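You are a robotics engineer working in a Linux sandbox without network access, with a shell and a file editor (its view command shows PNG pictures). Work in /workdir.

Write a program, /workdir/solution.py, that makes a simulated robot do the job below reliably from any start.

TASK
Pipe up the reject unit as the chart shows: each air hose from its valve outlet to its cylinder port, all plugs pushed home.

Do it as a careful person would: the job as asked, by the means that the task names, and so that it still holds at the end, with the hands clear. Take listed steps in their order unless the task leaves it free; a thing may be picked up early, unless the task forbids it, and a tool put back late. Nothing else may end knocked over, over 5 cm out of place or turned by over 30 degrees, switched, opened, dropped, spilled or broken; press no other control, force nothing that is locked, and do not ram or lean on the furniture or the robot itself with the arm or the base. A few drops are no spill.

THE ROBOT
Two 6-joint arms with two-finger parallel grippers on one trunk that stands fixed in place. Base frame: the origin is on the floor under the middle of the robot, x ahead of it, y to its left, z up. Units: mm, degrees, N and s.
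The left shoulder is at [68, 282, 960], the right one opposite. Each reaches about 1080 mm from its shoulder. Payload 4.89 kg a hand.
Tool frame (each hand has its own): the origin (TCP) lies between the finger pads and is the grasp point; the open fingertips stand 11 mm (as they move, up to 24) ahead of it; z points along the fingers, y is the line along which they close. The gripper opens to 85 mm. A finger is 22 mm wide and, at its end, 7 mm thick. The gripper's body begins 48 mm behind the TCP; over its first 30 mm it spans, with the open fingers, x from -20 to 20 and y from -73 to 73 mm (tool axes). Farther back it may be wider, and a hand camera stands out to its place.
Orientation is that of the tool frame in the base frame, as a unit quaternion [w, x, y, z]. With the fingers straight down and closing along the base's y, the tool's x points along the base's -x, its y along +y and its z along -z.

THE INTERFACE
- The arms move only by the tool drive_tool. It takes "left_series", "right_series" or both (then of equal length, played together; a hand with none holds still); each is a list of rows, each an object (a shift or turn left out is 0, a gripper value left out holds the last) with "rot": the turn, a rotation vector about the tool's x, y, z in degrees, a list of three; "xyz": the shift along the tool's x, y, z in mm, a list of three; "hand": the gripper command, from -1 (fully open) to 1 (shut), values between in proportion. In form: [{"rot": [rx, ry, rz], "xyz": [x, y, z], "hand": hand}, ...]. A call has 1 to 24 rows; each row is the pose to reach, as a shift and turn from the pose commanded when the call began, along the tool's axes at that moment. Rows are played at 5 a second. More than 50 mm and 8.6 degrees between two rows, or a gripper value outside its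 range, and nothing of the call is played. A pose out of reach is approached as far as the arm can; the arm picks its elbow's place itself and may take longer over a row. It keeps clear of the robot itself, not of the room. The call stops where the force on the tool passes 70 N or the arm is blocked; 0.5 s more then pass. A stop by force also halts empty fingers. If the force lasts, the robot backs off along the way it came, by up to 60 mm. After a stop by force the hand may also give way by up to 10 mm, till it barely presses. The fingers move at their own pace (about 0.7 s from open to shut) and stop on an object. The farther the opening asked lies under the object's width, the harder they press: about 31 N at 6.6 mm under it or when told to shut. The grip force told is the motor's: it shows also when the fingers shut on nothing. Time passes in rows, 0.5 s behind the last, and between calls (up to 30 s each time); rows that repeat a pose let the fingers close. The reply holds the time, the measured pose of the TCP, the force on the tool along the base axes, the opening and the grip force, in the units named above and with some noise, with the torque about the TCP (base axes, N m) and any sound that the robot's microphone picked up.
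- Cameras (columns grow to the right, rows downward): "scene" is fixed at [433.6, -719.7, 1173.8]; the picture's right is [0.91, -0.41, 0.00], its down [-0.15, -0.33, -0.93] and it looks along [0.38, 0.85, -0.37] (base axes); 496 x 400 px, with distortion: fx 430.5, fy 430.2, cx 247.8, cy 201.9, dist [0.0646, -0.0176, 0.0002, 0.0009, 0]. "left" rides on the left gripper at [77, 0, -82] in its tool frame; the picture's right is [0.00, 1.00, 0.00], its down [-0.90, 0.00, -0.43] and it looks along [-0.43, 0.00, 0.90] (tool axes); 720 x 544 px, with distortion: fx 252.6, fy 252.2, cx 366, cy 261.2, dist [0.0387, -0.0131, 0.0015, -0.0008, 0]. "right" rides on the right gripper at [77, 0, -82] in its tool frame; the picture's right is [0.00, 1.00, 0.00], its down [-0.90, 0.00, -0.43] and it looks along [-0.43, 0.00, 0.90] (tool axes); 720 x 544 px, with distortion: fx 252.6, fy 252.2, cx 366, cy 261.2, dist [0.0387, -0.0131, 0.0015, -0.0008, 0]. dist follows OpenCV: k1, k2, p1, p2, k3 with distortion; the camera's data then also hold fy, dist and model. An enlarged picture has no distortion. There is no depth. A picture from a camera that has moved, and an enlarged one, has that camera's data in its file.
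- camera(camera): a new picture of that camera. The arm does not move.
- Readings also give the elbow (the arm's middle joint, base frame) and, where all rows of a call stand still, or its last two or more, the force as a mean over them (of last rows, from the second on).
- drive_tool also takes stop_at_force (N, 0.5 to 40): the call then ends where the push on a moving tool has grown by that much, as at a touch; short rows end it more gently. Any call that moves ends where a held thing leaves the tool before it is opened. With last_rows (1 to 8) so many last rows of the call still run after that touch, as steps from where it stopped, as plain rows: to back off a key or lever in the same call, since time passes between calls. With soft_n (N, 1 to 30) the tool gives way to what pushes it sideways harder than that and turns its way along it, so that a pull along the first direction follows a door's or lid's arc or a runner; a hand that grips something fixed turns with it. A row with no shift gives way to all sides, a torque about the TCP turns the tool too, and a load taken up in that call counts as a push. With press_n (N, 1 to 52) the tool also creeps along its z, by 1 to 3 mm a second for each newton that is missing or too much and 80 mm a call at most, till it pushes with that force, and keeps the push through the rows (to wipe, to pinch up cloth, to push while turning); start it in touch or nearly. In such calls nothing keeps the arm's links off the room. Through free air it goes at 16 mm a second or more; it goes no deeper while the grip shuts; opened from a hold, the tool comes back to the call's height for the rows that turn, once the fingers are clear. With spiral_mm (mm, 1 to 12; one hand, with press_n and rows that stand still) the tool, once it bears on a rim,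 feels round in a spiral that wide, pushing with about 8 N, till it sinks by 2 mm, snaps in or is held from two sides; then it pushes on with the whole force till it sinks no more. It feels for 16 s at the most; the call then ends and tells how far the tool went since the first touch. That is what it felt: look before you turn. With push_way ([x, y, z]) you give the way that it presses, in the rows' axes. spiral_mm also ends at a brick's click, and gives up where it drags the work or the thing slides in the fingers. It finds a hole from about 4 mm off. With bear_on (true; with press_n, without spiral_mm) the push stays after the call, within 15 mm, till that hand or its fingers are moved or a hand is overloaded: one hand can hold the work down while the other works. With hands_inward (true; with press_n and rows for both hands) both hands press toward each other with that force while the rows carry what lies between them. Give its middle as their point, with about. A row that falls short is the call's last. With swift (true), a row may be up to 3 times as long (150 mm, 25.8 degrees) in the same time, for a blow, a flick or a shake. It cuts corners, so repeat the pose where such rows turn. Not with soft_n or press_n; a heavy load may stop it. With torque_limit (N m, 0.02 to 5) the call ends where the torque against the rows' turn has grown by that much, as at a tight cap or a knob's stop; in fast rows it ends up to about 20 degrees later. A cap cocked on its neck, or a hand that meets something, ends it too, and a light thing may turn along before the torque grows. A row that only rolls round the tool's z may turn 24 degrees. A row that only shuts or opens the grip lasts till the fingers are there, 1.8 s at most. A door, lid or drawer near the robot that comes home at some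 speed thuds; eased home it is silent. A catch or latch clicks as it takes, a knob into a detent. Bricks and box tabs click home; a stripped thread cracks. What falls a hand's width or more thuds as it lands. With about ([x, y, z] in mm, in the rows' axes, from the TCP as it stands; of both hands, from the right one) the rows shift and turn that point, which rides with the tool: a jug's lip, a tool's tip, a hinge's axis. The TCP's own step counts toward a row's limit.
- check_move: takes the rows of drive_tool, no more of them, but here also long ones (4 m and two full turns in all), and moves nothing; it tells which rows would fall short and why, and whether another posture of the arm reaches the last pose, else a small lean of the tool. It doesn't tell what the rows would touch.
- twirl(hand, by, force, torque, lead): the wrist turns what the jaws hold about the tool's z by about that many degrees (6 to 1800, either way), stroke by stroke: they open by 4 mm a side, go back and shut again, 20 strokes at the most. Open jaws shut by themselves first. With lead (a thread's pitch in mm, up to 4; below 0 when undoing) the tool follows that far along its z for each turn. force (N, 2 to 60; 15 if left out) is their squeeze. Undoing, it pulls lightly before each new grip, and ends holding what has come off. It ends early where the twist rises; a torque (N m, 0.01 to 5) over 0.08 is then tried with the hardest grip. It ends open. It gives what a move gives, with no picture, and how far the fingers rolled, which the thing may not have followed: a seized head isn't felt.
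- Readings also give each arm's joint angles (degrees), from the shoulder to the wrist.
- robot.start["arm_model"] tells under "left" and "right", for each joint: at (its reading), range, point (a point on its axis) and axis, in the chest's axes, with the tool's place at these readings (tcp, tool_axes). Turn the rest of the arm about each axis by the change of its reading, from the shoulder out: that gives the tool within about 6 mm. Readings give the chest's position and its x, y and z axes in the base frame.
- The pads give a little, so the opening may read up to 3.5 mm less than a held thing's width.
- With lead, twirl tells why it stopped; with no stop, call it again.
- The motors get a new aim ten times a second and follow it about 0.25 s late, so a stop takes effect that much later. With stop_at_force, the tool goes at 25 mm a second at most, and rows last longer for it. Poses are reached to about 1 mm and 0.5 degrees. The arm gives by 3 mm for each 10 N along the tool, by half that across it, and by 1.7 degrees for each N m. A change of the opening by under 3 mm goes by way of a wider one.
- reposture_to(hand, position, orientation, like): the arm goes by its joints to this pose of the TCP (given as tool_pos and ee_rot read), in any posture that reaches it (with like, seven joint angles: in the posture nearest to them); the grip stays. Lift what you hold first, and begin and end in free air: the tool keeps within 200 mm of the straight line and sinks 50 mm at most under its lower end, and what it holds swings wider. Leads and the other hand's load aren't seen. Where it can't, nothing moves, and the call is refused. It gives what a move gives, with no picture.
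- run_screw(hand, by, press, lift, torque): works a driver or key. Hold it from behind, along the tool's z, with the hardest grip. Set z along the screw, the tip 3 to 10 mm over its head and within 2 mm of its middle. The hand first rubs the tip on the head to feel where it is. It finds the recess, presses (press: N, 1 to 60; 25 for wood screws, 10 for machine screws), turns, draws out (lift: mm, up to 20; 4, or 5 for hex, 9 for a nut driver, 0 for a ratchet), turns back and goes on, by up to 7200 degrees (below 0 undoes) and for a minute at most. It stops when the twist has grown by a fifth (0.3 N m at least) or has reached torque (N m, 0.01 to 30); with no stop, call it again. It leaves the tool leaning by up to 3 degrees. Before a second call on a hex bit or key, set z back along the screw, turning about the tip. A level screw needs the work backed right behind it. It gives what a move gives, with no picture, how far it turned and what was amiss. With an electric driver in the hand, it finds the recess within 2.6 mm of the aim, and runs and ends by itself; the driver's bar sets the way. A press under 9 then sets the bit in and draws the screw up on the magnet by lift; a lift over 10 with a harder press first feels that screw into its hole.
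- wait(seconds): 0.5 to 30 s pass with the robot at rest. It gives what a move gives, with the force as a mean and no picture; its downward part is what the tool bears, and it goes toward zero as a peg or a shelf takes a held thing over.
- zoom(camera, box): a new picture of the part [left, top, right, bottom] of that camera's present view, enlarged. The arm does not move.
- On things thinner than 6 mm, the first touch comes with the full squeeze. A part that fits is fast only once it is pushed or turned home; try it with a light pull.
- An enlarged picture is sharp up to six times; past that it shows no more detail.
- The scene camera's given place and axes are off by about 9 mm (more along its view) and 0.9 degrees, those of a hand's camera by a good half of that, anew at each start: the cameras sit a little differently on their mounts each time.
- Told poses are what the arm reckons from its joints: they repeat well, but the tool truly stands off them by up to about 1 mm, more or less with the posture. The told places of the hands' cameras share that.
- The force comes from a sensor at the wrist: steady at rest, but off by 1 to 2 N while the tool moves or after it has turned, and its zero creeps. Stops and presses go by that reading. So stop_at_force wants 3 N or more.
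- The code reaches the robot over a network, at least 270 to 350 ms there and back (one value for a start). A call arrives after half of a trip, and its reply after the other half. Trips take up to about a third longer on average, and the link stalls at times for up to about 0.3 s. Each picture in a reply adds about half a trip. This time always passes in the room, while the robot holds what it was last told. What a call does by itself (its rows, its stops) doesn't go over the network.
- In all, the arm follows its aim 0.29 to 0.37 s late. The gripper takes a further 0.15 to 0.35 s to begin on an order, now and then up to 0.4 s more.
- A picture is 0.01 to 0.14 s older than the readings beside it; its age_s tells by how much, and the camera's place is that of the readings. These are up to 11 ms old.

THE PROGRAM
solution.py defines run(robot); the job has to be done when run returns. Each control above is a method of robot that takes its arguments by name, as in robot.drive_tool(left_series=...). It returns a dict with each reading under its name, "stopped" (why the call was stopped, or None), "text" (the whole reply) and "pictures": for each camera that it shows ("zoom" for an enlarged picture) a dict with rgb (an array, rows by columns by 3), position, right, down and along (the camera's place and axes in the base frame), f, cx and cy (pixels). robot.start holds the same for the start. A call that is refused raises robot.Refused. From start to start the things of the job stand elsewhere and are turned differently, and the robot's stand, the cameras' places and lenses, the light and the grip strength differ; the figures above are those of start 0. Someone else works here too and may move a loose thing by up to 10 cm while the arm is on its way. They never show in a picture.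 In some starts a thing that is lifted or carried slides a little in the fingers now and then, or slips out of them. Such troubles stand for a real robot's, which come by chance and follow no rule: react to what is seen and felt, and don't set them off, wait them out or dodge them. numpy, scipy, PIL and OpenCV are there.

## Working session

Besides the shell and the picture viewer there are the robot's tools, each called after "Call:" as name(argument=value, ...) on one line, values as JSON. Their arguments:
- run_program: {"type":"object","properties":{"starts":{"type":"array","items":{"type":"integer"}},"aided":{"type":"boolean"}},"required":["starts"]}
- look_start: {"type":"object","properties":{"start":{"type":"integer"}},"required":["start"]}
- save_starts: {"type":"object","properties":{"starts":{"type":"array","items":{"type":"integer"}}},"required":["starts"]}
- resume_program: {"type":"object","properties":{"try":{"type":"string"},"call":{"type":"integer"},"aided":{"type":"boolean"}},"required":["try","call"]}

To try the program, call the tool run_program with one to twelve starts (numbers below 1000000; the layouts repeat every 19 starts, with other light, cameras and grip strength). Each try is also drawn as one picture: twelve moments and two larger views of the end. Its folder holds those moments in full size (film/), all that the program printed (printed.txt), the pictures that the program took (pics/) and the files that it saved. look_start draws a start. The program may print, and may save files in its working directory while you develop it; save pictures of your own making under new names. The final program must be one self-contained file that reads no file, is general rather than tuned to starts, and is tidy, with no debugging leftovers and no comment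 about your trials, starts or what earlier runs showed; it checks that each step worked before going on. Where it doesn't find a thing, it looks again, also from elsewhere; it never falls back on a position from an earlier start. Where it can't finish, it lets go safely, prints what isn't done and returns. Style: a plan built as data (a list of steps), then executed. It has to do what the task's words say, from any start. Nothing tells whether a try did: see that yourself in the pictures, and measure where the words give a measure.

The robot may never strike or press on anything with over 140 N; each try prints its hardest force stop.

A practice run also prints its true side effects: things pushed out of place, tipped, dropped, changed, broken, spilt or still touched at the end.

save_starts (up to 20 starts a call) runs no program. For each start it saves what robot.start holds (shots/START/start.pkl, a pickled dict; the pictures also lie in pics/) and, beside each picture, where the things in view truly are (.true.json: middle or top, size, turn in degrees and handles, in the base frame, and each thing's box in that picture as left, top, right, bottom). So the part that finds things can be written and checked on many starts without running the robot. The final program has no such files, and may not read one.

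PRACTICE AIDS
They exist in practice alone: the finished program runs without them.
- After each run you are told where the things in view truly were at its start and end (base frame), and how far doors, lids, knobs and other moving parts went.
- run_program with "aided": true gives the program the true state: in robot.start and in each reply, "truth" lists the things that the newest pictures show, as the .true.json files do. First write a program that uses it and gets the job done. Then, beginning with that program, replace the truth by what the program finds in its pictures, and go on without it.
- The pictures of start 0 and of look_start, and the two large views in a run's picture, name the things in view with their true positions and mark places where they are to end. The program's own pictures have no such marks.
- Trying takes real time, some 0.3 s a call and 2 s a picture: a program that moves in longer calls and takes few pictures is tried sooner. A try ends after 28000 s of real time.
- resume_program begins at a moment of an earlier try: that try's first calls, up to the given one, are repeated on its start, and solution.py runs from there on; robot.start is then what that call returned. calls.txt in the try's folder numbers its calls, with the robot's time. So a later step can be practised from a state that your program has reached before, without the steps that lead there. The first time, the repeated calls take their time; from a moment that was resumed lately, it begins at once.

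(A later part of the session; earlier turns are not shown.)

```bash
cd /workdir && cat src/d_plug.py src/e_grip.py src/g_plan.py src/z_dev.py
```

```text
# ---------------------------------------------------------------- plugs and hoses

def plug_axes(plug):
    along, across = direction(plug[3], plug[4]), direction(plug[3] + 90)
    return np.column_stack([along, across, np.cross(along, across)])


def seated_plug(unit, port):
    return np.r_[unit.ports[port] - BARREL * unit.inward, unit.heading, 0.0]


def inside_outline(view, plug, rings, pixels):
    """How deep pixels lie within the outline of the solid through `rings` (place on the plug's axis, radius)."""
    angles = np.linspace(0, 2 * np.pi, 16, endpoint=False)
    own = np.vstack([np.column_stack([np.full(16, place), radius * np.cos(angles), radius * np.sin(angles)])
                     for place, radius in rings])
    corners = view.project(plug[:3] + own @ plug_axes(plug).T)
    corners = corners[cv2.convexHull(corners.astype(np.float32), returnPoints=False).ravel()]
    edges = np.roll(corners, -1, axis=0) - corners
    normals = edges[:, ::-1] * (-1, 1) / (np.linalg.norm(edges, axis=1, keepdims=True) + 1e-9)
    depth = (pixels @ normals.T - np.sum(corners * normals, axis=1)).min(axis=1)
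    return depth if len(corners) > 2 else depth - 1e3


def fit_plug(views, colour, guess, slack, fixtures=()):
    """Fit a plug's outline to the views. Gives its pose, how well its barrel is filled and the misfit.

    `slack` tells how far the pose may differ from the guess: along, across, up, in heading and in pitch.
    `fixtures` are known solids (pose, rings) whose pixels tell nothing.
    """
    barrel = ((BARREL, PLUG_RADIUS), (-BARREL, PLUG_RADIUS))
    tail = ((-BARREL, 4.0), (-PLUG_END, 2.8), (-PLUG_END - 10, HOSE_RADIUS))
    patches = []
    for view in views:
        if not view.covers(guess[:3], margin=12):
            continue
        scale = view.focal[0] / ((guess[:3] - view.place) @ view.axes[:, 2])
        span = np.arange(-45 * scale, 45 * scale, max(1.0, 0.6 * scale))
        pixels = np.round(np.stack(np.meshgrid(span, span), -1).reshape(-1, 2) + view.project(guess[:3]))
        pixels = pixels[np.all((pixels >= 0) & (pixels < view.size), axis=1)]
        pixels = pixels[inside_outline(view, guess, ((38, 16), (-38, 16)), pixels) > 0]
        for solid in fixtures:
            pixels = pixels[inside_outline(view, *solid, pixels) < -scale]
        column, row = pixels.astype(int).T
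        patches.append((view, pixels, scale, np.maximum(view.tints[colour], view.tints[BRASS])[row, column]))

    def pose(change):
        change = change * slack
        return np.r_[guess[:3] + plug_axes(guess) @ change[:3], guess[3:] + change[3:]]

    def errors(change, softness):
        plug, misses = pose(change), [change]
        for view, pixels, scale, seen in patches:
            depth = np.maximum(inside_outline(view, plug, barrel, pixels), inside_outline(view, plug, tail, pixels))
            misses.append(0.5 + 0.5 * np.tanh(depth / (softness * scale)) - seen)
        return np.concatenate(misses)

    found = np.zeros(5)
    for softness in (2.0, 0.6):
        result = least_squares(errors, found, args=(softness,), ftol=1e-4, max_nfev=25)
        found = result.x
    inner = [seen[inside_outline(view, pose(found), barrel, pixels) > 0.5 * scale]
             for view, pixels, scale, seen in patches]
    fills = [seen.mean() for seen in inner if len(seen) > 40]
    return pose(found), float(np.mean(fills)) if fills else 0.0, result.cost


class BenchMap:
    """What some views show of the bench in front of the unit, as seen from straight above."""

    def __init__(self, views, unit, taken_ports):
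        self.views, self.unit = views, unit
        self.grid = plane_grid(unit.point(0, 0, PLUG_RADIUS), unit.leftward, unit.inward,
                               np.arange(-650.0, 651.0), np.arange(-300.0, 110.0))
        self.fixtures = [(seated_plug(unit, port), ((BARREL, PORT_RADIUS), (BARREL + PORT_LENGTH, PORT_RADIUS)))
                         for port in range(len(PORT_PLACES))]
        self.fixtures += [(seated_plug(unit, port), ((BARREL, PLUG_RADIUS), (-BARREL, PLUG_RADIUS), (-PLUG_END, 3)))
                          for port in taken_ports]
        depth, along, _ = np.moveaxis(unit.local(self.grid), -1, 0)
        open_bench = np.where(np.abs(along) < UNIT_HALF_LENGTH, depth < 6, (depth > BENCH_EDGE) | (np.abs(along) < 470))
        self.masks = [{colour: self.mask(view, colour) & open_bench for colour in HUES} for view in views]

    def mask(self, view, colour):
        """Where a view shows a colour strongly, or as a faint line."""
        strength = view.sample(view.strength * view.bands[colour], self.grid)
        line = cv2.morphologyEx(strength, cv2.MORPH_TOPHAT, np.ones((15, 15))) > 0.13
        return (strength > 0.27) | (line & (strength > 0.65 * cv2.dilate(strength, np.ones((9, 9)))))

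    def hose(self, colour):
        """Points of the bench that a hose covers; specks, such as the brass of other plugs, are left out."""
        covered = np.any([masks[colour] for masks in self.masks], axis=0)
        joined = blobs(cv2.dilate(covered.astype(np.uint8), np.ones((9, 9))), 0)
        parts = [part[covered[part[:, 1], part[:, 0]]] for part in joined if np.hypot(*np.ptp(part, axis=0)) > 65]
        column, row = np.vstack([np.zeros((0, 2), int), *parts]).T
        return self.grid[row, column]

    def clutter(self, pose, rings):
        """Coloured points near a plug or a piece of hose that are no part of it."""
        found = []
        for view, masks in zip(self.views, self.masks):
            points = self.grid[np.any(list(masks.values()), axis=0)]
            points = points[np.linalg.norm(points - pose[:3], axis=1) < 60]
            found.append(points[inside_outline(view, pose, rings, view.project(points)) < 0])
        return np.vstack(found)

    def plugs(self, colour):
        """The loose plugs of this colour, the clearest first."""
        found, tried = [], []
        disc = cv2.getStructuringElement(cv2.MORPH_ELLIPSE, (9, 9))
        for masks in self.masks:
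            for blob in blobs(cv2.morphologyEx(masks[colour].astype(np.uint8), cv2.MORPH_OPEN, disc), 110):
                points = self.grid[blob[:, 1], blob[:, 0]]
                middle, axis = points.mean(axis=0), long_axis(points[:, :2])
                if any(np.linalg.norm(middle - place) < 10 for place in tried):
                    continue
                plug, fill = self.fit(colour, np.r_[middle, heading_of(axis), 0.0])
                if fill > 0.7 and self.share(plug, colour) > 0.5:
                    if all(np.linalg.norm(plug[:3] - place) > 12 for place in tried):
                        found.append((fill, plug))
                    tried.append(plug[:3])
        return [plug for _, plug in sorted(found, key=lambda item: -item[0])]

    def fit(self, colour, guess):
        """The best fit of a plug that lies at about this place, whichever way it points."""
        slack = np.array([10, 10, 0.1, 30, 0.1])
        fits = [fit_plug(self.views, colour, guess + [0, 0, 0, swing, 0], slack, self.fixtures)
                for swing in (0, 180, 90, -90)]
        plug, fill, _ = min(fits, key=lambda fit: fit[2])
        plug[3] = wrap(plug[3])
        return plug, fill

    def share(self, plug, colour):
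        """How much of a plug's sleeve shows this colour."""
        sleeve = plug[:3] + np.linspace(-8, 3, 12)[:, None] * direction(plug[3])
        return max(view.sample(view.tints[colour], sleeve + 3 * UP).mean() for view in self.views)

    def shortfall(self, colour, port):
        """How far a plug of this colour stands out of a port, measured from the port's foot; None if there is none."""
        home = seated_plug(self.unit, port)
        plug, fill, _ = fit_plug(self.views, colour, home, np.array([6, 1, 0.01, 2, 0.01]), self.fixtures)
        depth, along, _ = self.unit.local(plug[:3])
        if fill < 0.7 or self.share(plug, colour) < 0.5 or abs(along - PORT_PLACES[port]) > 4:
            return None
        ridge = np.array([self.unit.point(PORT_LENGTH + step, PORT_PLACES[port], PORT_HEIGHT + PORT_RADIUS - 1)
                          for step in np.linspace(-4, 4, 81)])
        foot = 8 * np.mean([view.sample(view.vivid, ridge) for view in self.views]) - 4
        return foot - BARREL - depth

    def lies_flat(self, colour, place):
        """Whether all views agree that this colour is at a place, as they do only for what lies on the bench."""
        near = np.linalg.norm(self.grid[::2, ::2] - place, axis=2) < 8
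        return all(masks[colour][::2, ::2][near].any()
                   for view, masks in zip(self.views, self.masks) if view.covers(place))

    def stretches(self, colour):
        """Short pieces of a hose, each posed like a plug, once for either way along it."""
        points = self.hose(colour)
        tree, found = cKDTree(points), []
        for point in points[np.unique(np.round(points[:, :2] / 10), axis=0, return_index=True)[1]]:
            near = points[tree.query_ball_point(point, 12)]
            if len(near) > 50:
                middle, axis = near.mean(axis=0), long_axis(near[:, :2])
                if np.std((near - middle)[:, :2] @ (-axis[1], axis[0])) < 2.2:
                    found += [np.r_[middle, heading_of(way), 0.0] for way in (axis, -axis)]
        return found


# ---------------------------------------------------------------- grips

@dataclass(frozen=True)
class Part:
    """A kind of thing to grip: rings (place, radius) round it, the hand's tilts by preference, its width's range."""
    outline: tuple
    tilts: tuple
    widths: tuple


PLUG = Part(((18, 9.5), (-17, 9.5), (-42, 7)), (25.0, 35.0, 15.0, 0.0), (11.0, 15.5))
HOSE = Part(((24, 9), (-24, 9)), (0.0, 15.0, 25.0), (1.2, 9.0))


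@dataclass
class Grip:
    """A hand's pose round a plug or a piece of hose; once the fingers are shut, how the hand holds it."""
    side: str
    pose: np.ndarray
    target: np.ndarray
    gap: float
    merit: float

    def pose_for(self, place, heading, upright=False):
        """The pose of a hand with this heading that holds the thing at `place`, level unless the hand is upright."""
        pose = np.r_[place, heading, 0.0 if upright else self.pose[4]]
        return shifted(pose, -hand_axes(pose) @ ((self.target[:3] - self.pose[:3]) @ hand_axes(self.pose)))


def pose_on_bench(place, bench, heading, tilt):
    """The hand's pose with the fingertips on either side of `place` and just touching the bench."""
    pose = np.r_[place[:2], bench + FINGER_HALF_WIDTH * np.sin(np.radians(tilt)), heading, tilt]
    return shifted(pose, -FINGERTIP * hand_axes(pose)[:, 2])


def hand_shell(gap):
    """Points on the outside of the fingers, their links, the gripper's body and the camera, in tool axes."""
    half = gap / 2
    levels = (-150, -85, -66, -33, -22, -16, -6, 19, FINGERTIP)
    outer_links = ((45, 38, 12, 11, 11, 11, 11, 11, 11),
                   (45, 66, 66, half + 32, half + 32, half + 23, half + 17, half + 14, half + 8))
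    inner_links = ((45, 38, 20, 20, 20, 16, 11, 11, 11), (45, 38, 38) + (half + 14,) * 5 + (half + 8,))
    run = np.linspace(-1, 1, 15)
    rim = np.array([(a, b) for a in (-1, 1) for b in run] + [(a, b) for a in run[::3] for b in (-1, 1)])
    shell = [np.column_stack([rim * (np.interp(z, levels, xs), np.interp(z, levels, ys)), np.full(len(rim), z)])
             for z in np.arange(FINGERTIP, -150, -5.0) for xs, ys in (outer_links, inner_links)]
    camera = CAMERA_ON_HAND + (5, 0, -10) + np.array(list(itertools.product((-1, -0.5, 0, 0.5, 1), repeat=3))) * 26
    return np.vstack([*shell, camera])


SHELLS = {gap: hand_shell(gap) for gap in APPROACH_GAPS}


def room_from_unit(unit, taken_ports, pose, gap):
    """How far a hand that comes straight down to this pose stays from the unit and the plugs in it."""
    boxes = [((PORT_LENGTH, -UNIT_HALF_LENGTH, -50), (90, UNIT_HALF_LENGTH, 88)),
             ((PORT_LENGTH + 4, -255, -50), (90, 255, 115)),
             ((4, -UNIT_HALF_LENGTH, -50), (90, UNIT_HALF_LENGTH, 12)), ((110, -330, -50), (400, 330, 280))]
    for port, along in enumerate(PORT_PLACES):
        front = -45 if port in taken_ports else 0
        boxes.append(((front, along - PORT_RADIUS, -50), (20, along + PORT_RADIUS, PORT_HEIGHT + PORT_RADIUS)))
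    points = unit.local(pose[:3] + SHELLS[gap] @ hand_axes(pose).T)
    return min(np.linalg.norm(points - np.clip(points, low, high), axis=1).min() for low, high in boxes)


def room_from_clutter(clutter, target, gap):
    """How far the fingertips and the space between them stay from these points; below zero, how many are in."""
    offsets = np.abs((clutter - target[:3]) @ plug_axes(target))[:, :2]
    distances = np.linalg.norm(np.maximum(offsets - (FINGER_HALF_WIDTH + 1, gap / 2 + 7), 0), axis=1)
    return min(distances.min(initial=10.0), 10.0) - np.sum(distances == 0) / 5


def pose_above(unit, target, heading):
    """The hand's pose from which its camera looks straight down on a thing on the bench."""
    return pose_for_camera(np.r_[target[:2], unit.bench + 235], heading, 10.0)


def hand_headings(heading):
    """The ways for the wrist to get to a heading, the shorter first."""
    heading = wrap(heading)
    return [heading, heading - np.copysign(360, heading)] if abs(heading) > 130 else [heading]



# ---------------------------------------------------------------- the plan

@dataclass
class Step:
    """An action, which is given the number of its attempt, and the check that tells whether its aim holds."""
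    title: str
    action: Callable[[int], None]
    holds: Callable[[], bool]
    tries: int = 4
    attempts: int = 0


def survey_plan(job):
    return [Step("find the unit", job.locate_unit, lambda: job.measured),
            Step("read the chart", job.study_chart, lambda: bool(job.chart))]


def piping_plan(job):
    return [Step("lay the hoses out beside the unit", job.make_room, lambda: job.room_made or bool(job.seated), 6),
            *(Step(f"plug the {colour} hose into its {end}",
                   partial(job.plug_in, colour, port), partial(job.is_home, port), 8)
              for colour in hose_order(job.chart)
              for end, port in zip(("valve outlet", "cylinder port"), job.chart[colour])),
            Step("take the hands clear", job.clear_hands, job.hands_are_clear)]


def execute(job, plan):
    """Work on the first step that does not hold and has tries left; gives the titles of those that stay undone."""
    while step := next((step for step in plan if step.attempts < step.tries and not step.holds()), None):
        try:
            step.action(step.attempts)
        except job.rig.mishaps as mishap:
            print(f"{step.title}: {mishap}")
            note("SETBACK", step.title, mishap)  #DEV
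            job.let_go()
        step.attempts += 1
    return [step.title for step in plan if not step.holds()]


def run(robot):
    job = Job(robot)
    undone = execute(job, survey_plan(job))
    undone = [*undone, "pipe up the unit"] if undone else execute(job, piping_plan(job))
    print("Not done: " + "; ".join(undone) if undone else "Done: all hoses are connected and all plugs are home.")
    note("END", undone)  #DEV

import glob, time, traceback
np.set_printoptions(precision=1, suppress=True, linewidth=250)
_S = {"t": 0.0, "n": 0, "truth": {}, "robot": None}
def note(*a):
    pics = sorted(glob.glob("pics/*.png"))
    with open("log.txt", "a") as f:
        print("[%d t%.0f p%s]" % (_S["n"], _S["t"], pics[-1][5:8] if pics else ""), *[str(x).replace("array", "").replace("np.float64", "") for x in a], file=f)
def _plugs(colour):
    return [t for t in _S["truth"].get(colour, [])]
def truth(colour, unit):
    return "T" + " ".join("(%.0f %.0f %.0f h%.0f t%d)" % (*unit.local(np.array(t["centre"])), wrap(t["yaw"] + 90), t["tilt"]) for t in _plugs(colour))
def versus(colour, plug):
    T = _plugs(colour)
    if not T: return "(%.1f %.1f %.1f h%.1f p%.1f)" % tuple(plug)
    t = min(T, key=lambda t: np.linalg.norm(t["centre"] - plug[:3]))
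    return "(%.1f %.1f %.1f h%.0f p%.0f/%d)" % (*((plug[:3] - t["centre"]) @ plug_axes(plug)), wrap(plug[3] - t["yaw"] - 90), plug[4], t["tilt"] - 90)
def snap(tag, job, port):
    if "truth" in _S["robot"].start:
        p = seated_plug(job.unit, port); p[:3] -= (STAND_OFF + 9) * job.unit.inward
        job.rig.look_at(job.held.side, p[:3], 38)
        note("in hand", versus(next(c for c in job.chart if port in job.chart[c]), p))
class _Proxy:
    def __init__(s, r): s._r = r; s.start = r.start; s.Refused = r.Refused
    def __getattr__(s, name):
        def call(**kw):
            _S["n"] += 1
            r = getattr(s._r, name)(**kw)
            _S["t"] = r.get("time_s", _S["t"])
            if r.get("pictures") and r.get("truth"):
                for c in HUES:
                    T = [t for t in r["truth"] if t["name"] == c + " hose plug"]
                    if T: _S["truth"][c] = T
            if name == "drive_tool":
                F = max(np.linalg.norm(r[k + "_force"]) for k in SIDES)
                if F > (25 if 'press_n' in kw else 10) or (r.get("heard") and "snap" not in str(r["heard"])) or (r["stopped"] and not ({"stop_at_force", "press_n"} & set(kw))):
                    note("!!", "F%.0f" % F, r.get("heard"), r["stopped"])
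            return r
        return call
_run = run
def run(robot):
    _S["robot"] = _Proxy(robot); t = time.time()
    _run(_S["robot"])
    note("real", round(time.time() - t), "cpu", round(time.process_time()))
```

```bash
cd /workdir && cat src/c_view.py; cat w/build.py w/ed.py w/sum.py w/maps.py w/res.py w/x_stow.py w/x1.py w/lib.py w/mont.py; ls; ls tries 2>/dev/null | tail -30
```

```text
# ---------------------------------------------------------------- pictures

def camera_axes(picture):
    return np.column_stack([picture["right"], picture["down"], picture["along"]])


class View:
    """A picture with its camera, corrected by the error of the camera's mount (shift, turn)."""

    def __init__(self, picture, side, mount):
        self.side = side
        self.told_place = np.array(picture["position"], float)
        self.told_axes = camera_axes(picture)
        self.focal = np.array([picture["f"], picture.get("fy", picture["f"])])
        self.middle = np.array([picture["cx"], picture["cy"]])
        self.lens = np.array(picture.get("dist", np.zeros(5)), float)
        self.remount(mount)

        rgb = cv2.GaussianBlur(np.array(picture["rgb"], np.float32), (0, 0), 0.7)
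        self.grey = rgb.mean(axis=2)
        self.size = np.array(self.grey.shape[::-1])
        lit = rgb[::4, ::4][self.grey[::4, ::4] >= np.median(self.grey)] + 1
        rgb /= np.median(lit / lit.mean(axis=1, keepdims=True), axis=0)
        hue, saturation, value = cv2.split(cv2.cvtColor(rgb, cv2.COLOR_RGB2HSV))
        self.strength = saturation * value / (value + 25)
        self.vivid = np.clip((self.strength - 0.19) / 0.2, 0, 1)
        self.bands = {colour: np.abs(wrap(hue - middle)) < width for colour, (middle, width) in HUES.items()}
        self.tints = {colour: self.vivid * band for colour, band in self.bands.items()}

    def remount(self, mount):
        self.place = self.told_place + self.told_axes @ mount[:3]
        self.axes = self.told_axes @ turn(mount[3:])

    def project(self, points):
        """Pixels of points; those behind the camera or far to its side fall outside the picture."""
        local = (np.asarray(points, float) - self.place) @ self.axes
        x, y = np.moveaxis(local[..., :2] / np.maximum(local[..., 2:], 1.0), -1, 0)
        k1, k2, p1, p2, k3 = self.lens
        r2 = x * x + y * y
        radial = 1 + r2 * (k1 + r2 * (k2 + r2 * k3))
        bent = np.stack([x * radial + 2 * p1 * x * y + p2 * (r2 + 2 * x * x),
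                         y * radial + 2 * p2 * x * y + p1 * (r2 + 2 * y * y)], axis=-1)
        return np.where(r2[..., None] < 3.6, bent * self.focal + self.middle, -1000.0)

    def rays(self, pixels):
        matrix = np.array([[self.focal[0], 0, self.middle[0]], [0, self.focal[1], self.middle[1]], [0, 0, 1]])
        flat = cv2.undistortPoints(np.array(pixels, float).reshape(-1, 1, 2), matrix, self.lens).reshape(-1, 2)
        return np.column_stack([flat, np.ones(len(flat))]) @ self.axes.T

    def covers(self, points, margin=3):
        pixels = self.project(points)
        return np.all((pixels > margin) & (pixels < self.size - 1 - margin), axis=-1)

    def sample(self, image, points):
        """What one of this view's images holds at a list or grid of points."""
        pixels = self.project(points).astype(np.float32)
        grid = pixels if pixels.ndim == 3 else pixels[None]
        return cv2.remap(image, grid, None, cv2.INTER_LINEAR).reshape(pixels.shape[:-1])


def plane_grid(origin, right, down, columns, rows):
    return origin + columns[None, :, None] * right + rows[:, None, None] * down


def blobs(mask, least_area):
    """The connected parts of a mask, each as an array of (column, row)."""
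    count, labels, stats, _ = cv2.connectedComponentsWithStats(mask.astype(np.uint8))
    found = []
    for label in range(1, count):
        left, top, width, height, area = stats[label]
        if area >= least_area:
            found.append(np.argwhere(labels[top:top + height, left:left + width] == label)[:, ::-1] + (left, top))
    return found


def long_axis(points):
    return np.linalg.eigh(np.cov(points.T))[1][:, -1]


# ---------------------------------------------------------------- the unit

class Unit:
    """The reject unit: origin amid its port faces; x into the ports, y along their row to the left, z up."""

    def __init__(self, origin, heading):
        self.origin, self.heading = np.array(origin, float), float(heading)
        self.inward, self.leftward = direction(heading), direction(heading + 90)
        self.axes = np.column_stack([self.inward, self.leftward, UP])
        self.ports = self.origin + PORT_PLACES[:, None] * self.leftward
        self.bench = self.origin[2] - PORT_HEIGHT

    def point(self, depth, along, height):
        """The point at this depth behind the port faces, place along their row and height over the bench."""
        return self.origin + self.axes @ [depth, along, height - PORT_HEIGHT]

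    def local(self, points):
        return (points - self.origin) @ self.axes + PORT_HEIGHT * UP


def find_unit(views):
    """The level row of eight brass blobs with the ports' spacing, roughly; None if there is none."""
    spots = [np.array([b.mean(axis=0) for b in blobs(view.tints[BRASS] > 0.5, 25)]).reshape(-1, 2) for view in views]
    seen = [(view, found) for view, found in zip(views, spots) if len(found)]
    span = PORT_PLACES[OUTLETS[0]] - PORT_PLACES[OUTLETS[-1]]
    best, best_score = None, 0.0
    for view, found in seen:
        slopes = [ray / -ray[2] for ray in view.rays(found) if ray[2] < -0.2]
        for first, last in itertools.permutations(slopes, 2):
            row = first - last
            if row[1] <= abs(row[0]):
                continue
            middle = view.place + (first + last) / 2 * span / np.linalg.norm(row)
            unit = Unit(middle, np.degrees(np.arctan2(-row[0], row[1])))
            misses = np.array([cKDTree(there).query(other.project(unit.ports))[0]
                               * np.abs((unit.ports - other.place) @ other.axes[:, 2]) / other.focal[0]
                               for other, there in seen])
            score = np.clip(1 - misses / 25, 0, 1).sum()
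            if score > best_score and np.sum(misses.min(axis=0) < 14) >= len(PORT_PLACES) - 1:
                best, best_score = Unit(middle - unit.inward * PORT_LENGTH / 2, unit.heading), score
    return best


def find_bore(view, unit, port, within):
    """The pixel of a port's bore, a colourless disc in a brass ring, near where it is expected; or None."""
    step, ring = 0.25, 8.0
    sight = view.place - unit.ports[port]
    facing = -sight @ unit.inward / np.linalg.norm(sight)
    span = np.arange(-within - ring, within + ring + step / 2, step)
    grid = plane_grid(unit.ports[port], -unit.leftward, -UP, span, span)
    if facing < 0.45 or not view.covers(grid).all():
        return None
    own = np.arange(-ring, ring + step / 2, step)
    radius = np.hypot(*np.meshgrid(own, own))
    bore, brass = radius < BORE_RADIUS, (radius >= BORE_RADIUS) & (radius < ring - 0.5)
    pattern = (brass / brass.sum() - bore / bore.sum()).astype(np.float32)
    face = view.sample(view.strength, grid)
    _, contrast, _, (column, row) = cv2.minMaxLoc(cv2.matchTemplate(face, pattern, cv2.TM_CCORR))
    rim = face[row:row + len(own), column:column + len(own)][np.abs(radius - 6.8) < 0.5]
    if contrast < 0.15 or rim.min() < 0.25:
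        return None
    return view.project(grid[row + len(own) // 2, column + len(own) // 2])


def calibrate(views, unit):
    """The unit's pose and the cameras' mounts that fit the bores in all views, and how many each hand saw."""
    spread = np.tile([3.5, 3.5, 7.0, 0.5, 0.5, 0.5], len(SIDES))
    state = np.r_[unit.origin, unit.heading, np.zeros(len(spread))]

    def unpack(values):
        mounts = dict(zip(SIDES, values[4:].reshape(-1, 6)))
        for view in views:
            view.remount(mounts[view.side])
        return Unit(values[:3], values[3]), mounts

    def errors(values):
        guess, _ = unpack(values)
        misses = [(view.project(guess.ports[port]) - pixel) / 0.5 for view, port, pixel in sights]
        return np.concatenate([*misses, values[4:] / spread])

    for within in (12, 6, 3):
        sights = [(view, port, pixel) for view in views for port in range(len(PORT_PLACES))
                  if (pixel := find_bore(view, unit, port, within)) is not None]
        state = least_squares(errors, state, loss="soft_l1", f_scale=2.0).x
        unit, mounts = unpack(state)
    return unit, mounts, {side: sum(view.side == side for view, _, _ in sights) for side in SIDES}


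# ---------------------------------------------------------------- the chart

def lettering(patch):
    """The dark marks that lie wholly within a patch of label, from left to right."""
    patch = np.clip(patch, 0, 255).astype(np.uint8)
    paper = np.percentile(patch, 80)
    ink = patch < (paper + np.percentile(patch, 3)) / 2
    last = np.array(patch.shape[::-1]) - 1
    marks = [mark for mark in blobs(ink, 30)
             if mark.min() > 0 and np.all(mark.max(axis=0) < last) and np.ptp(mark[:, 1]) > 0.35 * len(patch)]
    if not marks:
        raise Setback("a label shows no lettering")
    return sorted(marks, key=lambda mark: mark[:, 0].mean())


def shape_of(marks):
    """Marks as a vector of unit length, so that a dot product tells how alike two texts are."""
    points = np.vstack(marks)
    points = points - points.min(axis=0)
    bitmap = np.zeros(points.max(axis=0)[::-1] + 1, np.float32)
    bitmap[points[:, 1], points[:, 0]] = 1
    bitmap = cv2.GaussianBlur(cv2.resize(bitmap, (64, 32), interpolation=cv2.INTER_AREA), (0, 0), 1.2).ravel()
    return (bitmap - bitmap.mean()) / (bitmap.std() * np.sqrt(bitmap.size) + 1e-9)


def read_labels(views, unit):
    """The shapes of each port's label: (number,) at an outlet, (cylinder's name, letter) at a cylinder."""
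    def read(depth, along, height, half_width, half_height):
        grid = plane_grid(unit.point(depth, along, height), -unit.leftward, -UP,
                          np.arange(-half_width, half_width, 0.3), np.arange(-half_height, half_height, 0.3))
        view = views["left" if along > 0 else "right"]
        return shape_of(lettering(view.sample(view.grey, grid)))

    labels = {port: (read(PORT_LENGTH, along, 71, 9, 9.6),) for port, along in enumerate(PORT_PLACES)}
    for ports in CYLINDERS:
        name = read(38, PORT_PLACES[list(ports)].mean(), 94, 40, 11)
        labels.update({port: (name, *labels[port]) for port in ports})
    return labels


def chart_bars(view, unit):
    """The chart's coloured bars from the top down, as (colour, pixels of the left and right end)."""
    bars = []
    for colour in HUES:
        behind = []
        for blob in blobs(view.tints[colour] > 0.5, 60):
            ray = view.rays(blob.mean(axis=0))[0]
            if unit.local(view.place + ray * (view.place[2] - unit.bench) / max(-ray[2], 0.01))[0] > 120:
                behind.append(blob)
        if not behind:
            raise Setback(f"the chart's {colour} line is not in sight")
        bar = max(behind, key=len)
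        middle, axis = bar.mean(axis=0), long_axis(bar)
        ends = middle + np.percentile((bar - middle) @ axis, [0.5, 99.5])[:, None] * axis
        rays = view.rays(ends)
        rays /= np.linalg.norm(rays, axis=1, keepdims=True)
        bars.append((rays[:, 2].mean(), colour, ends[np.argsort(-rays @ unit.leftward)]))
    return [bar[1:] for bar in sorted(bars, key=lambda bar: -bar[0])]


def read_chart(view, unit, labels):
    """For each hose its (outlet, cylinder port), by matching the chart's lettering to the unit's labels."""
    length, pitch = 300.0, 85.0
    bars = chart_bars(view, unit)
    flat = np.array([(end, row * pitch) for row in range(len(bars)) for end in (0.0, length)])
    mapping = cv2.findHomography(flat, np.vstack([ends for _, ends in bars]))[0]
    if mapping is None:
        raise Setback("the chart's lines make no table")

    def marks(row, start, end):
        grid = np.stack(np.meshgrid(np.arange(start * length, end * length),
                                    np.arange((row - 0.37) * pitch, (row + 0.37) * pitch)), -1)
        pixels = cv2.perspectiveTransform(grid, mapping).astype(np.float32)
        return lettering(cv2.remap(view.grey, pixels, None, cv2.INTER_LINEAR))

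    def match(texts, ports):
        likeness = np.array([[np.mean([a @ b for a, b in zip(text, labels[port])]) for port in ports]
                             for text in texts])
        rows, columns = linear_sum_assignment(-likeness)
        note("likeness", likeness[rows, columns].round(2), np.sort(likeness, axis=1)[:, -2].round(2))  #DEV
        if likeness[rows, columns].min() < 0.55:
            raise Setback("the chart's lettering does not match the unit's labels")
        return [ports[column] for column in columns]

    numbers = [(shape_of(marks(row, -0.25, -0.03)),) for row in range(len(bars))]
    names = [marks(row, 1.03, 1.72) for row in range(len(bars))]
    if min(map(len, names)) < 2:
        raise Setback("a cylinder port on the chart is not legible")
    names = [(shape_of(name[:-1]), shape_of(name[-1:])) for name in names]
    pairs = zip(match(numbers, OUTLETS), match(names, sum(CYLINDERS, ())))
    return {colour: pair for (colour, _), pair in zip(bars, pairs)}

import sys,re
s=''.join(open(f'/workdir/src/{n}.py').read() for n in ['a_head','c_view','d_plug','b_motion','e_grip','f_job','g_plan'])
if sys.argv[1:2]==['final']:
    s=''.join(l for l in s.splitlines(True) if '#DEV' not in l).replace('#FINAL ','')
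else:
    s+=open('/workdir/src/z_dev.py').read()
    for extra in sys.argv[1:]: s+=open(extra).read()
open('/workdir/solution.py','w').write(s)
compile(s,'solution.py','exec')
def sub(path, a, b, new):
    s=open(path).read(); i=s.index(a); j=s.index(b,i) if b else len(s)
    open(path,'w').write(s[:i]+new+s[j:])
def rep(path, a, b):
    s=open(path).read(); assert s.count(a)==1,(a,s.count(a)); open(path,'w').write(s.replace(a,b))
A,B,C,D,E_,F,G,Z=['/workdir/src/%s.py'%n for n in ['a_head','b_motion','c_view','d_plug','e_grip','f_job','g_plan','z_dev']]
# usage: sum.py RUN -> digest of the logs
import sys,glob,re
for d in sorted(glob.glob('/workdir/runs/%s_start*'%sys.argv[1]),key=lambda d:int(d.split('start')[1])):
    L=open(d+'/log.txt').read().splitlines()
    print('==',d.split('/')[-1],'stows',sum('] stow' in l for l in L),'picks',sum('] pick' in l for l in L),'presses',sum('] press' in l for l in L),L[-2].split('] ')[1][:60],L[-1][:45])
    n=0
    for l in L:
        if re.search(r'SETBACK|blocked|\] spiral|\] lay|\] haul',l) or ('!!' in l and not re.search(r'F1\d None',l)): n+=1; n<9 and print('  ',l[:150].replace(' hose into its','').replace('no plug of it is seen lying free','-'))
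# usage: maps.py run [first last step] -> w/m.png ; rectified surveys
exec(open('/workdir/w/lib.py').read())
import re
def maps(run):
    run=glob.glob(f'/workdir/runs/{run}')[0];L=open(run+'/log.txt').read()
    l=[l for l in L.splitlines() if '] unit' in l][-1];n=[float(x) for x in re.findall(r'-?\d+\.\d*(?:e-?\d+)?',l.split('unit')[1])]
    u=Unit(n[:3],n[3]);m={'left':np.array(n[4:10]),'right':np.array(n[10:16])};ims=[]
    F=sorted(glob.glob(run+'/pics/*_left.png')+glob.glob(run+'/pics/*_right.png'))
    marks=[re.search(r' p(\d+)\]',l).group(1) for l in L.splitlines() if '] survey' in l or '] room' in l]
    g=plane_grid(u.point(0,0,5),-u.leftward,-u.inward,np.arange(-620,620,2.4),np.arange(-70,270,2.4))
    for a,b in zip(F,F[1:]):
        if os.path.basename(b)[:3] in marks and 'right' in b:
            im=np.zeros(g.shape,np.uint8)
            for k,f in (('left',a),('right',b)):
                p=loadpic(f);v=View(p,k,m[k]);x=np.dstack([v.sample(cv2.GaussianBlur(p['rgb'][...,c].copy(),(0,0),.6),g) for c in (2,1,0)])
                sel=u.local(g)[...,1]*SIDES[k]>0; im[sel]=x[sel]
            cv2.putText(im,run.split('start')[1]+' p'+os.path.basename(b)[:3],(3,12),0,0.42,(0,255,255),1);ims.append(im)
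    return ims
ims=[]
for a in sys.argv[1:]:
    run,*sl=a.split('@');x=maps(run)
    ims+=eval('x[%s]'%sl[0]) if sl else x
while len(ims)%3: ims.append(ims[0]*0)
cv2.imwrite('/workdir/w/m.png',np.vstack([np.hstack(ims[i:i+3]) for i in range(0,len(ims),3)]))

def resumed(robot, run, seated=()):
    import re, pickle
    l=[l for l in open(f'/workdir/runs/{run}/log.txt').read().splitlines() if '] unit' in l][-1]
    n=[float(x) for x in re.findall(r'-?\d+\.\d*(?:e-?\d+)?',l.split('unit')[1])]
    now = robot.start
    robot.start = dict(pickle.load(open('/workdir/shots/%d/start.pkl' % (int(run.split('start')[1]) % 19), 'rb')), **({"truth": []} if "truth" in now else {}))
    job = Job(robot); job.rig.reply = now
    job.unit = Unit(n[:3], n[3]); job.rig.mounts = {'left': np.array(n[4:10]), 'right': np.array(n[10:16])}
    job.chart = {'red': (2, 0), 'yellow': (3, 6), 'blue': (4, 1), 'green': (5, 7)}; job.seated = dict.fromkeys(seated, 0.3); job.visited = set(seated); job.pushed_to = dict.fromkeys(seated, 0.7); job.measured = True
    return job
def holding(job, side):
    pose = job.rig.pose(side)
    ideal = pose_on_bench(np.zeros(3), 0.8, pose[3], pose[4])
    job.held = Grip(side, pose, np.r_[pose[:3] - ideal[:3] + direction(pose[3]) + 7 * UP, pose[3], 0], 28, 0)
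    return job.held

def _run(robot):
    job = Job(robot)
    execute(job, survey_plan(job)[:1])
    job.chart = {'red': (2, 0), 'yellow': (3, 6), 'blue': (4, 1), 'green': (5, 7)}
    execute(job, piping_plan(job)[:1])

def _run(robot):
    job = resumed(robot, '023_start27')
    rig = job.rig
    rig.headings['left'] = 160
    def show(tag):
        rig.look('left')
        note(tag, job.unit.local(rig.pose('left')[:3]).round(), rig.read('left', 'finger_gap'), truth('yellow', job.unit))
    show('held')
    rig.set_gap('left', 26); show('open')
    rig.travel({'left': [shifted(rig.pose('left'), 45 * UP)]}, pace=20); show('up')
    rig.travel({'left': [shifted(rig.pose('left'), 100 * UP)]}); show('up')
    for k in range(3): robot.wait(seconds=0.5); show('w')
import pickle,glob,time,json,os,sys
exec(''.join(open(f'/workdir/src/{n}.py').read() for n in ['a_head','c_view','d_plug','b_motion','e_grip','f_job'] if os.path.exists(f'/workdir/src/{n}.py')))
np.set_printoptions(precision=2,suppress=True,linewidth=200)
def note(*a): print(*a)
def loadpic(path):
    path=path.replace('.png','');p=json.load(open(path+'.json'));p['rgb']=cv2.imread(path+'.png')[...,::-1].copy();return p
class Fake:
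    start=pickle.load(open('/workdir/shots/0/start.pkl','rb'))
import re
def offline(run, pic, seated=()):
    run=glob.glob(f'/workdir/runs/{run}')[0];L=open(run+'/log.txt').read()
    l=[l for l in L.splitlines() if '] unit' in l][-1];n=[float(x) for x in re.findall(r'-?\d+\.\d*(?:e-?\d+)?',l.split('unit')[1])]
    class F: Refused=KeyError; start=pickle.load(open('/workdir/shots/%d/start.pkl'%(int(run.split('start')[1])%19),'rb'))
    job=Job(F);job.unit=Unit(n[:3],n[3]);m=job.rig.mounts={'left':np.array(n[4:10]),'right':np.array(n[10:16])}
    job.chart={'red': (2, 0), 'yellow': (3, 6), 'blue': (4, 1), 'green': (5, 7)};job.seated=dict.fromkeys(seated,0.3)
    Fs=sorted(glob.glob(run+'/pics/*_left.png')+glob.glob(run+'/pics/*_right.png'))
    i=[os.path.basename(f)[:3] for f in Fs].index('%03d'%pic)
    job.map=BenchMap([View(loadpic(f),k,m[k]) for k,f in (('left',Fs[i-1]),('right',Fs[i]))],job.unit,job.seated)
    return job
import sys,cv2,numpy as np,os
# usage: mont.py out cols scale rot files...
out,cols,sc,rot=sys.argv[1],int(sys.argv[2]),float(sys.argv[3]),int(sys.argv[4])
ims=[]
for f in sys.argv[5:]:
    im=cv2.imread(f)
    if rot: im=im[::-1,::-1].copy()
    im=cv2.resize(im,None,fx=sc,fy=sc,interpolation=cv2.INTER_AREA if sc<1 else cv2.INTER_CUBIC)
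    cv2.putText(im,'/'.join(f.split('/')[-3::2])[:-4],(3,14),0,0.45,(0,255,255),1); ims.append(im)
H=max(i.shape[0] for i in ims);W=max(i.shape[1] for i in ims)
rows=(len(ims)+cols-1)//cols
M=np.zeros((rows*H,cols*W,3),np.uint8)
for k,i in enumerate(ims): M[k//cols*H:k//cols*H+i.shape[0],k%cols*W:k%cols*W+i.shape[1]]=i
cv2.imwrite(out,M)
pics
runs
shots
solution.py
src
start0
w
```

View /workdir/start0/pics/000_scene.png

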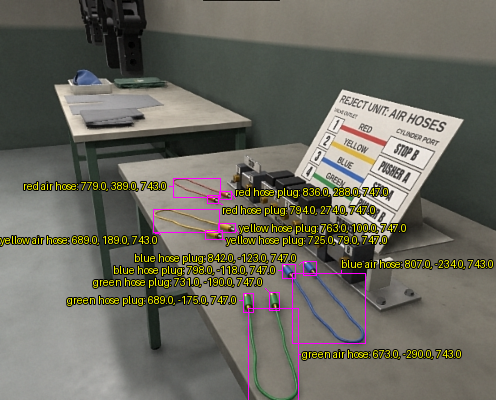

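```bash
cd /workdir && python3 w/maps.py 023_start27@:6 023_start25 && cat runs/023_start25/log.txt | cut -c1-260 | head -70
```

```text
[12 t15 p014] unit [863.2  -0.3 788.7] 0.08461014009665775 {'left': ([-0.7,  2.5,  8.4,  0.2, -0.4, -0.1]), 'right': ([-2.8,  5. , -6.2,  0.2, -0.2,  0.3])} {'left': 20, 'right': 14}
[18 t22 p021] likeness [1. 1. 1. 1.] [0.3 0.3 0.4 0.3]
[18 t22 p021] likeness [1. 1. 1. 1.] [0.6 0.6 0.6 0.6]
[18 t22 p021] chart {'red': (2, 0), 'yellow': (3, 6), 'blue': (4, 1), 'green': (5, 7)}
[21 t27 p025] room ['T(-73 83 6 h-97 t90) (-29 78 6 h-97 t90)', 'T(-183 209 6 h-106 t90) (-141 196 6 h-106 t90)', 'T(-156 -172 6 h92 t90) (-111 -172 6 h92 t90)', 'T(-58 -74 6 h98 t90) (-15 -67 6 h98 t90)']
[23 t33 p028] hose yellow left [-116.9  393.3] [1.7 0. ] 28.0 30
[28 t44 p028] touch True -1.0 raised 0.0 gap 3.3 40.3
[28 t44 p028] stow yellow -140 276 [ -0. 520.] 165 200
[28 t44 p028] route [0. 0. 0. 0. 0. 0. 0.]
[38 t75 p049] room ['T(-73 83 6 h-97 t90) (-29 78 6 h-97 t90)', 'T(90 527 6 h61 t90) (-22 542 6 h64 t90)', 'T(-156 -172 6 h92 t90) (-111 -172 6 h92 t90)', 'T(-58 -74 6 h98 t90) (-15 -67 6 h98 t90)']
[40 t80 p051] hose green right [-127.8 -367.9] [-10.9   0. ] 28.0 30
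[45 t91 p051] touch True -1.0 raised 0.0 gap 3.3 40.8
[45 t91 p051] stow green -129 -255 [-115. -520.] -165 200
[45 t91 p051] route [0. 0. 0. 0. 0. 0. 0.]
[53 t122 p051] !! F11 None None
[55 t122 p073] room ['T(-73 83 6 h-97 t90) (-29 78 6 h-97 t90)', 'T(90 527 6 h61 t90) (-22 542 6 h64 t90)', 'T(-76 -511 6 h-86 t90) (-138 -534 6 h-70 t90)', 'T(-58 -74 6 h98 t90) (-15 -67 6 h98 t90)']
[56 t128 p073] !! F12 None None
[57 t128 p075] hose red left [-27.2 276.9] [ 7.4 15. ] 28.0 29
[58 t130 p075] !! F11 None None
[59 t132 p075] !! F11 None None
[60 t135 p075] !! F11 None stopped in row 13 (left hand): the force on the tool changed by as much as was asked; the commanded pose now lies on the row's line, as far along as the tool got
[61 t136 p075] !! F11 None None
[62 t138 p075] !! F12 None None
[62 t138 p075] touch True -0.1 raised 0.0 gap 2.3 40.7
[62 t138 p075] stow red -40 158 [-115.  520.] 165 200
[62 t138 p075] route [0. 0. 0. 0. 0. 0. 0.]
[63 t143 p075] !! F12 None None
[64 t149 p075] !! F11 None None
[65 t154 p075] !! F12 None None
[66 t157 p075] !! F12 None None
[67 t159 p075] !! F12 None None
[68 t160 p075] !! F11 None None
[69 t165 p075] !! F11 None None
[70 t169 p075] !! F12 None None
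[72 t169 p095] room ['T(-46 529 6 h77 t90) (-72 558 6 h65 t90)', 'T(94 565 6 h67 t90) (-15 590 6 h73 t90)', 'T(-76 -511 6 h-86 t90) (-138 -534 6 h-70 t90)', 'T(-58 -74 6 h98 t90) (-15 -67 6 h98 t90)']
[73 t175 p095] !! F10 None None
[74 t175 p097] hose blue right [ -17.2 -267.3] [-20.6  25. ] 20.0 18
[75 t178 p097] !! F10 None None
[76 t179 p097] !! F10 None None
[79 t185 p097] touch True 0.1 raised 0.0 gap 2.0 41.2
[79 t185 p097] stow blue -27 -146 [   0. -520.] -165 200
[79 t185 p097] route [0. 0. 0. 0. 0. 0. 0.]
[87 t217 p097] !! F11 None None
[89 t217 p116] room ['T(-46 529 6 h77 t90) (-72 558 6 h65 t90)', 'T(94 565 6 h67 t90) (-15 590 6 h73 t90)', 'T(-76 -511 6 h-86 t90) (-138 -534 6 h-70 t90)', 'T(65 -529 6 h-75 t90) (28 -565 6 h-76 t90)']
[90 t219 p116] !! F11 None None
[92 t219 p119] survey blue [([  27., -560.,  -76.]), ([  64., -524.,  -74.])] T(65 -529 6 h-75 t90) (28 -565 6 h-76 t90)
[96 t230 p124] pick right tilt 25.0 gap 28.0 merit 36.1 fill 0.97 top (-0.8 -0.2 0.7 h0 p-0/0) both (-0.8 -0.2 0.1 h-0 p0/0)
[100 t238 p124] touch True -0.2 raised 0.0 gap 13.9 40.5
[103 t249 p132] in hand (-0.7 -0.3 -0.3 h0 p0/0)
[104 t253 p132] felt [-6.8  0.5  0.2]
[105 t257 p132] press [-13.8  -0.8   2.2] [839.  -24.8 808.7] True 1
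[110 t265 p140] shortfalls {4: (0.5)}
[113 t268 p144] survey blue [([ -92., -280.,  -69.])] T(-14 -25 48 h0 t88) (-92 -280 6 h-69 t90)
[117 t279 p148] pick right tilt 25.0 gap 28.0 merit 36.1 fill 0.95 top (-0.4 -0.3 0.7 h0 p-0/0) both (-0.2 -0.5 -0.3 h-0 p5/0)
[121 t287 p148] touch True -0.1 raised 0.0 gap 13.9 41.1
[124 t297 p156] in hand (-1.0 0.7 0.7 h0 p0/0)
[125 t301 p156] felt [-6.5  0.5 -0.7]
[126 t305 p156] press [-17.   -1.5   1.1] [838.3 160.3 808. ] True 2
[132 t313 p165] shortfalls {1: (0.3), 4: (0.6)}
[135 t317 p169] survey yellow [([ 93., 562.,  68.]), ([-17., 587.,  73.])] T(94 565 6 h67 t90) (-15 590 6 h73 t90)
[139 t327 p173] pick left tilt 25.0 gap 28.0 merit 36.1 fill 0.95 top (-2.2 -0.1 0.7 h-0 p-0/0) both (-2.0 0.1 0.0 h-0 p4/0)
[143 t336 p173] touch True -0.0 raised 0.0 gap 13.9 40.4
[146 t347 p181] in hand (-1.8 -0.3 -1.3 h0 p0/0)
[147 t351 p181] felt [-8.6  0.2 -0.3]
[148 t355 p181] press [-13.4   2.5   0.3] [836.3  24.8 809. ] True 3
[154 t364 p190] shortfalls {1: (0.1), 3: (0.5), 4: (0.6)}
[157 t368 p193] survey yellow [([ 56., 350.,  66.])] T(56 352 7 h-117 t85) (-13 25 48 h0 t88)
[157 t368 p193] blocked no plug of it is seen lying free
[159 t377 p196] hose yellow left [-67.1 116.2] [91.9  0. ] 28.0 23
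[163 t392 p196] SETBACK plug the yellow hose into its cylinder port the fingers came down on something 4 mm too soon
```

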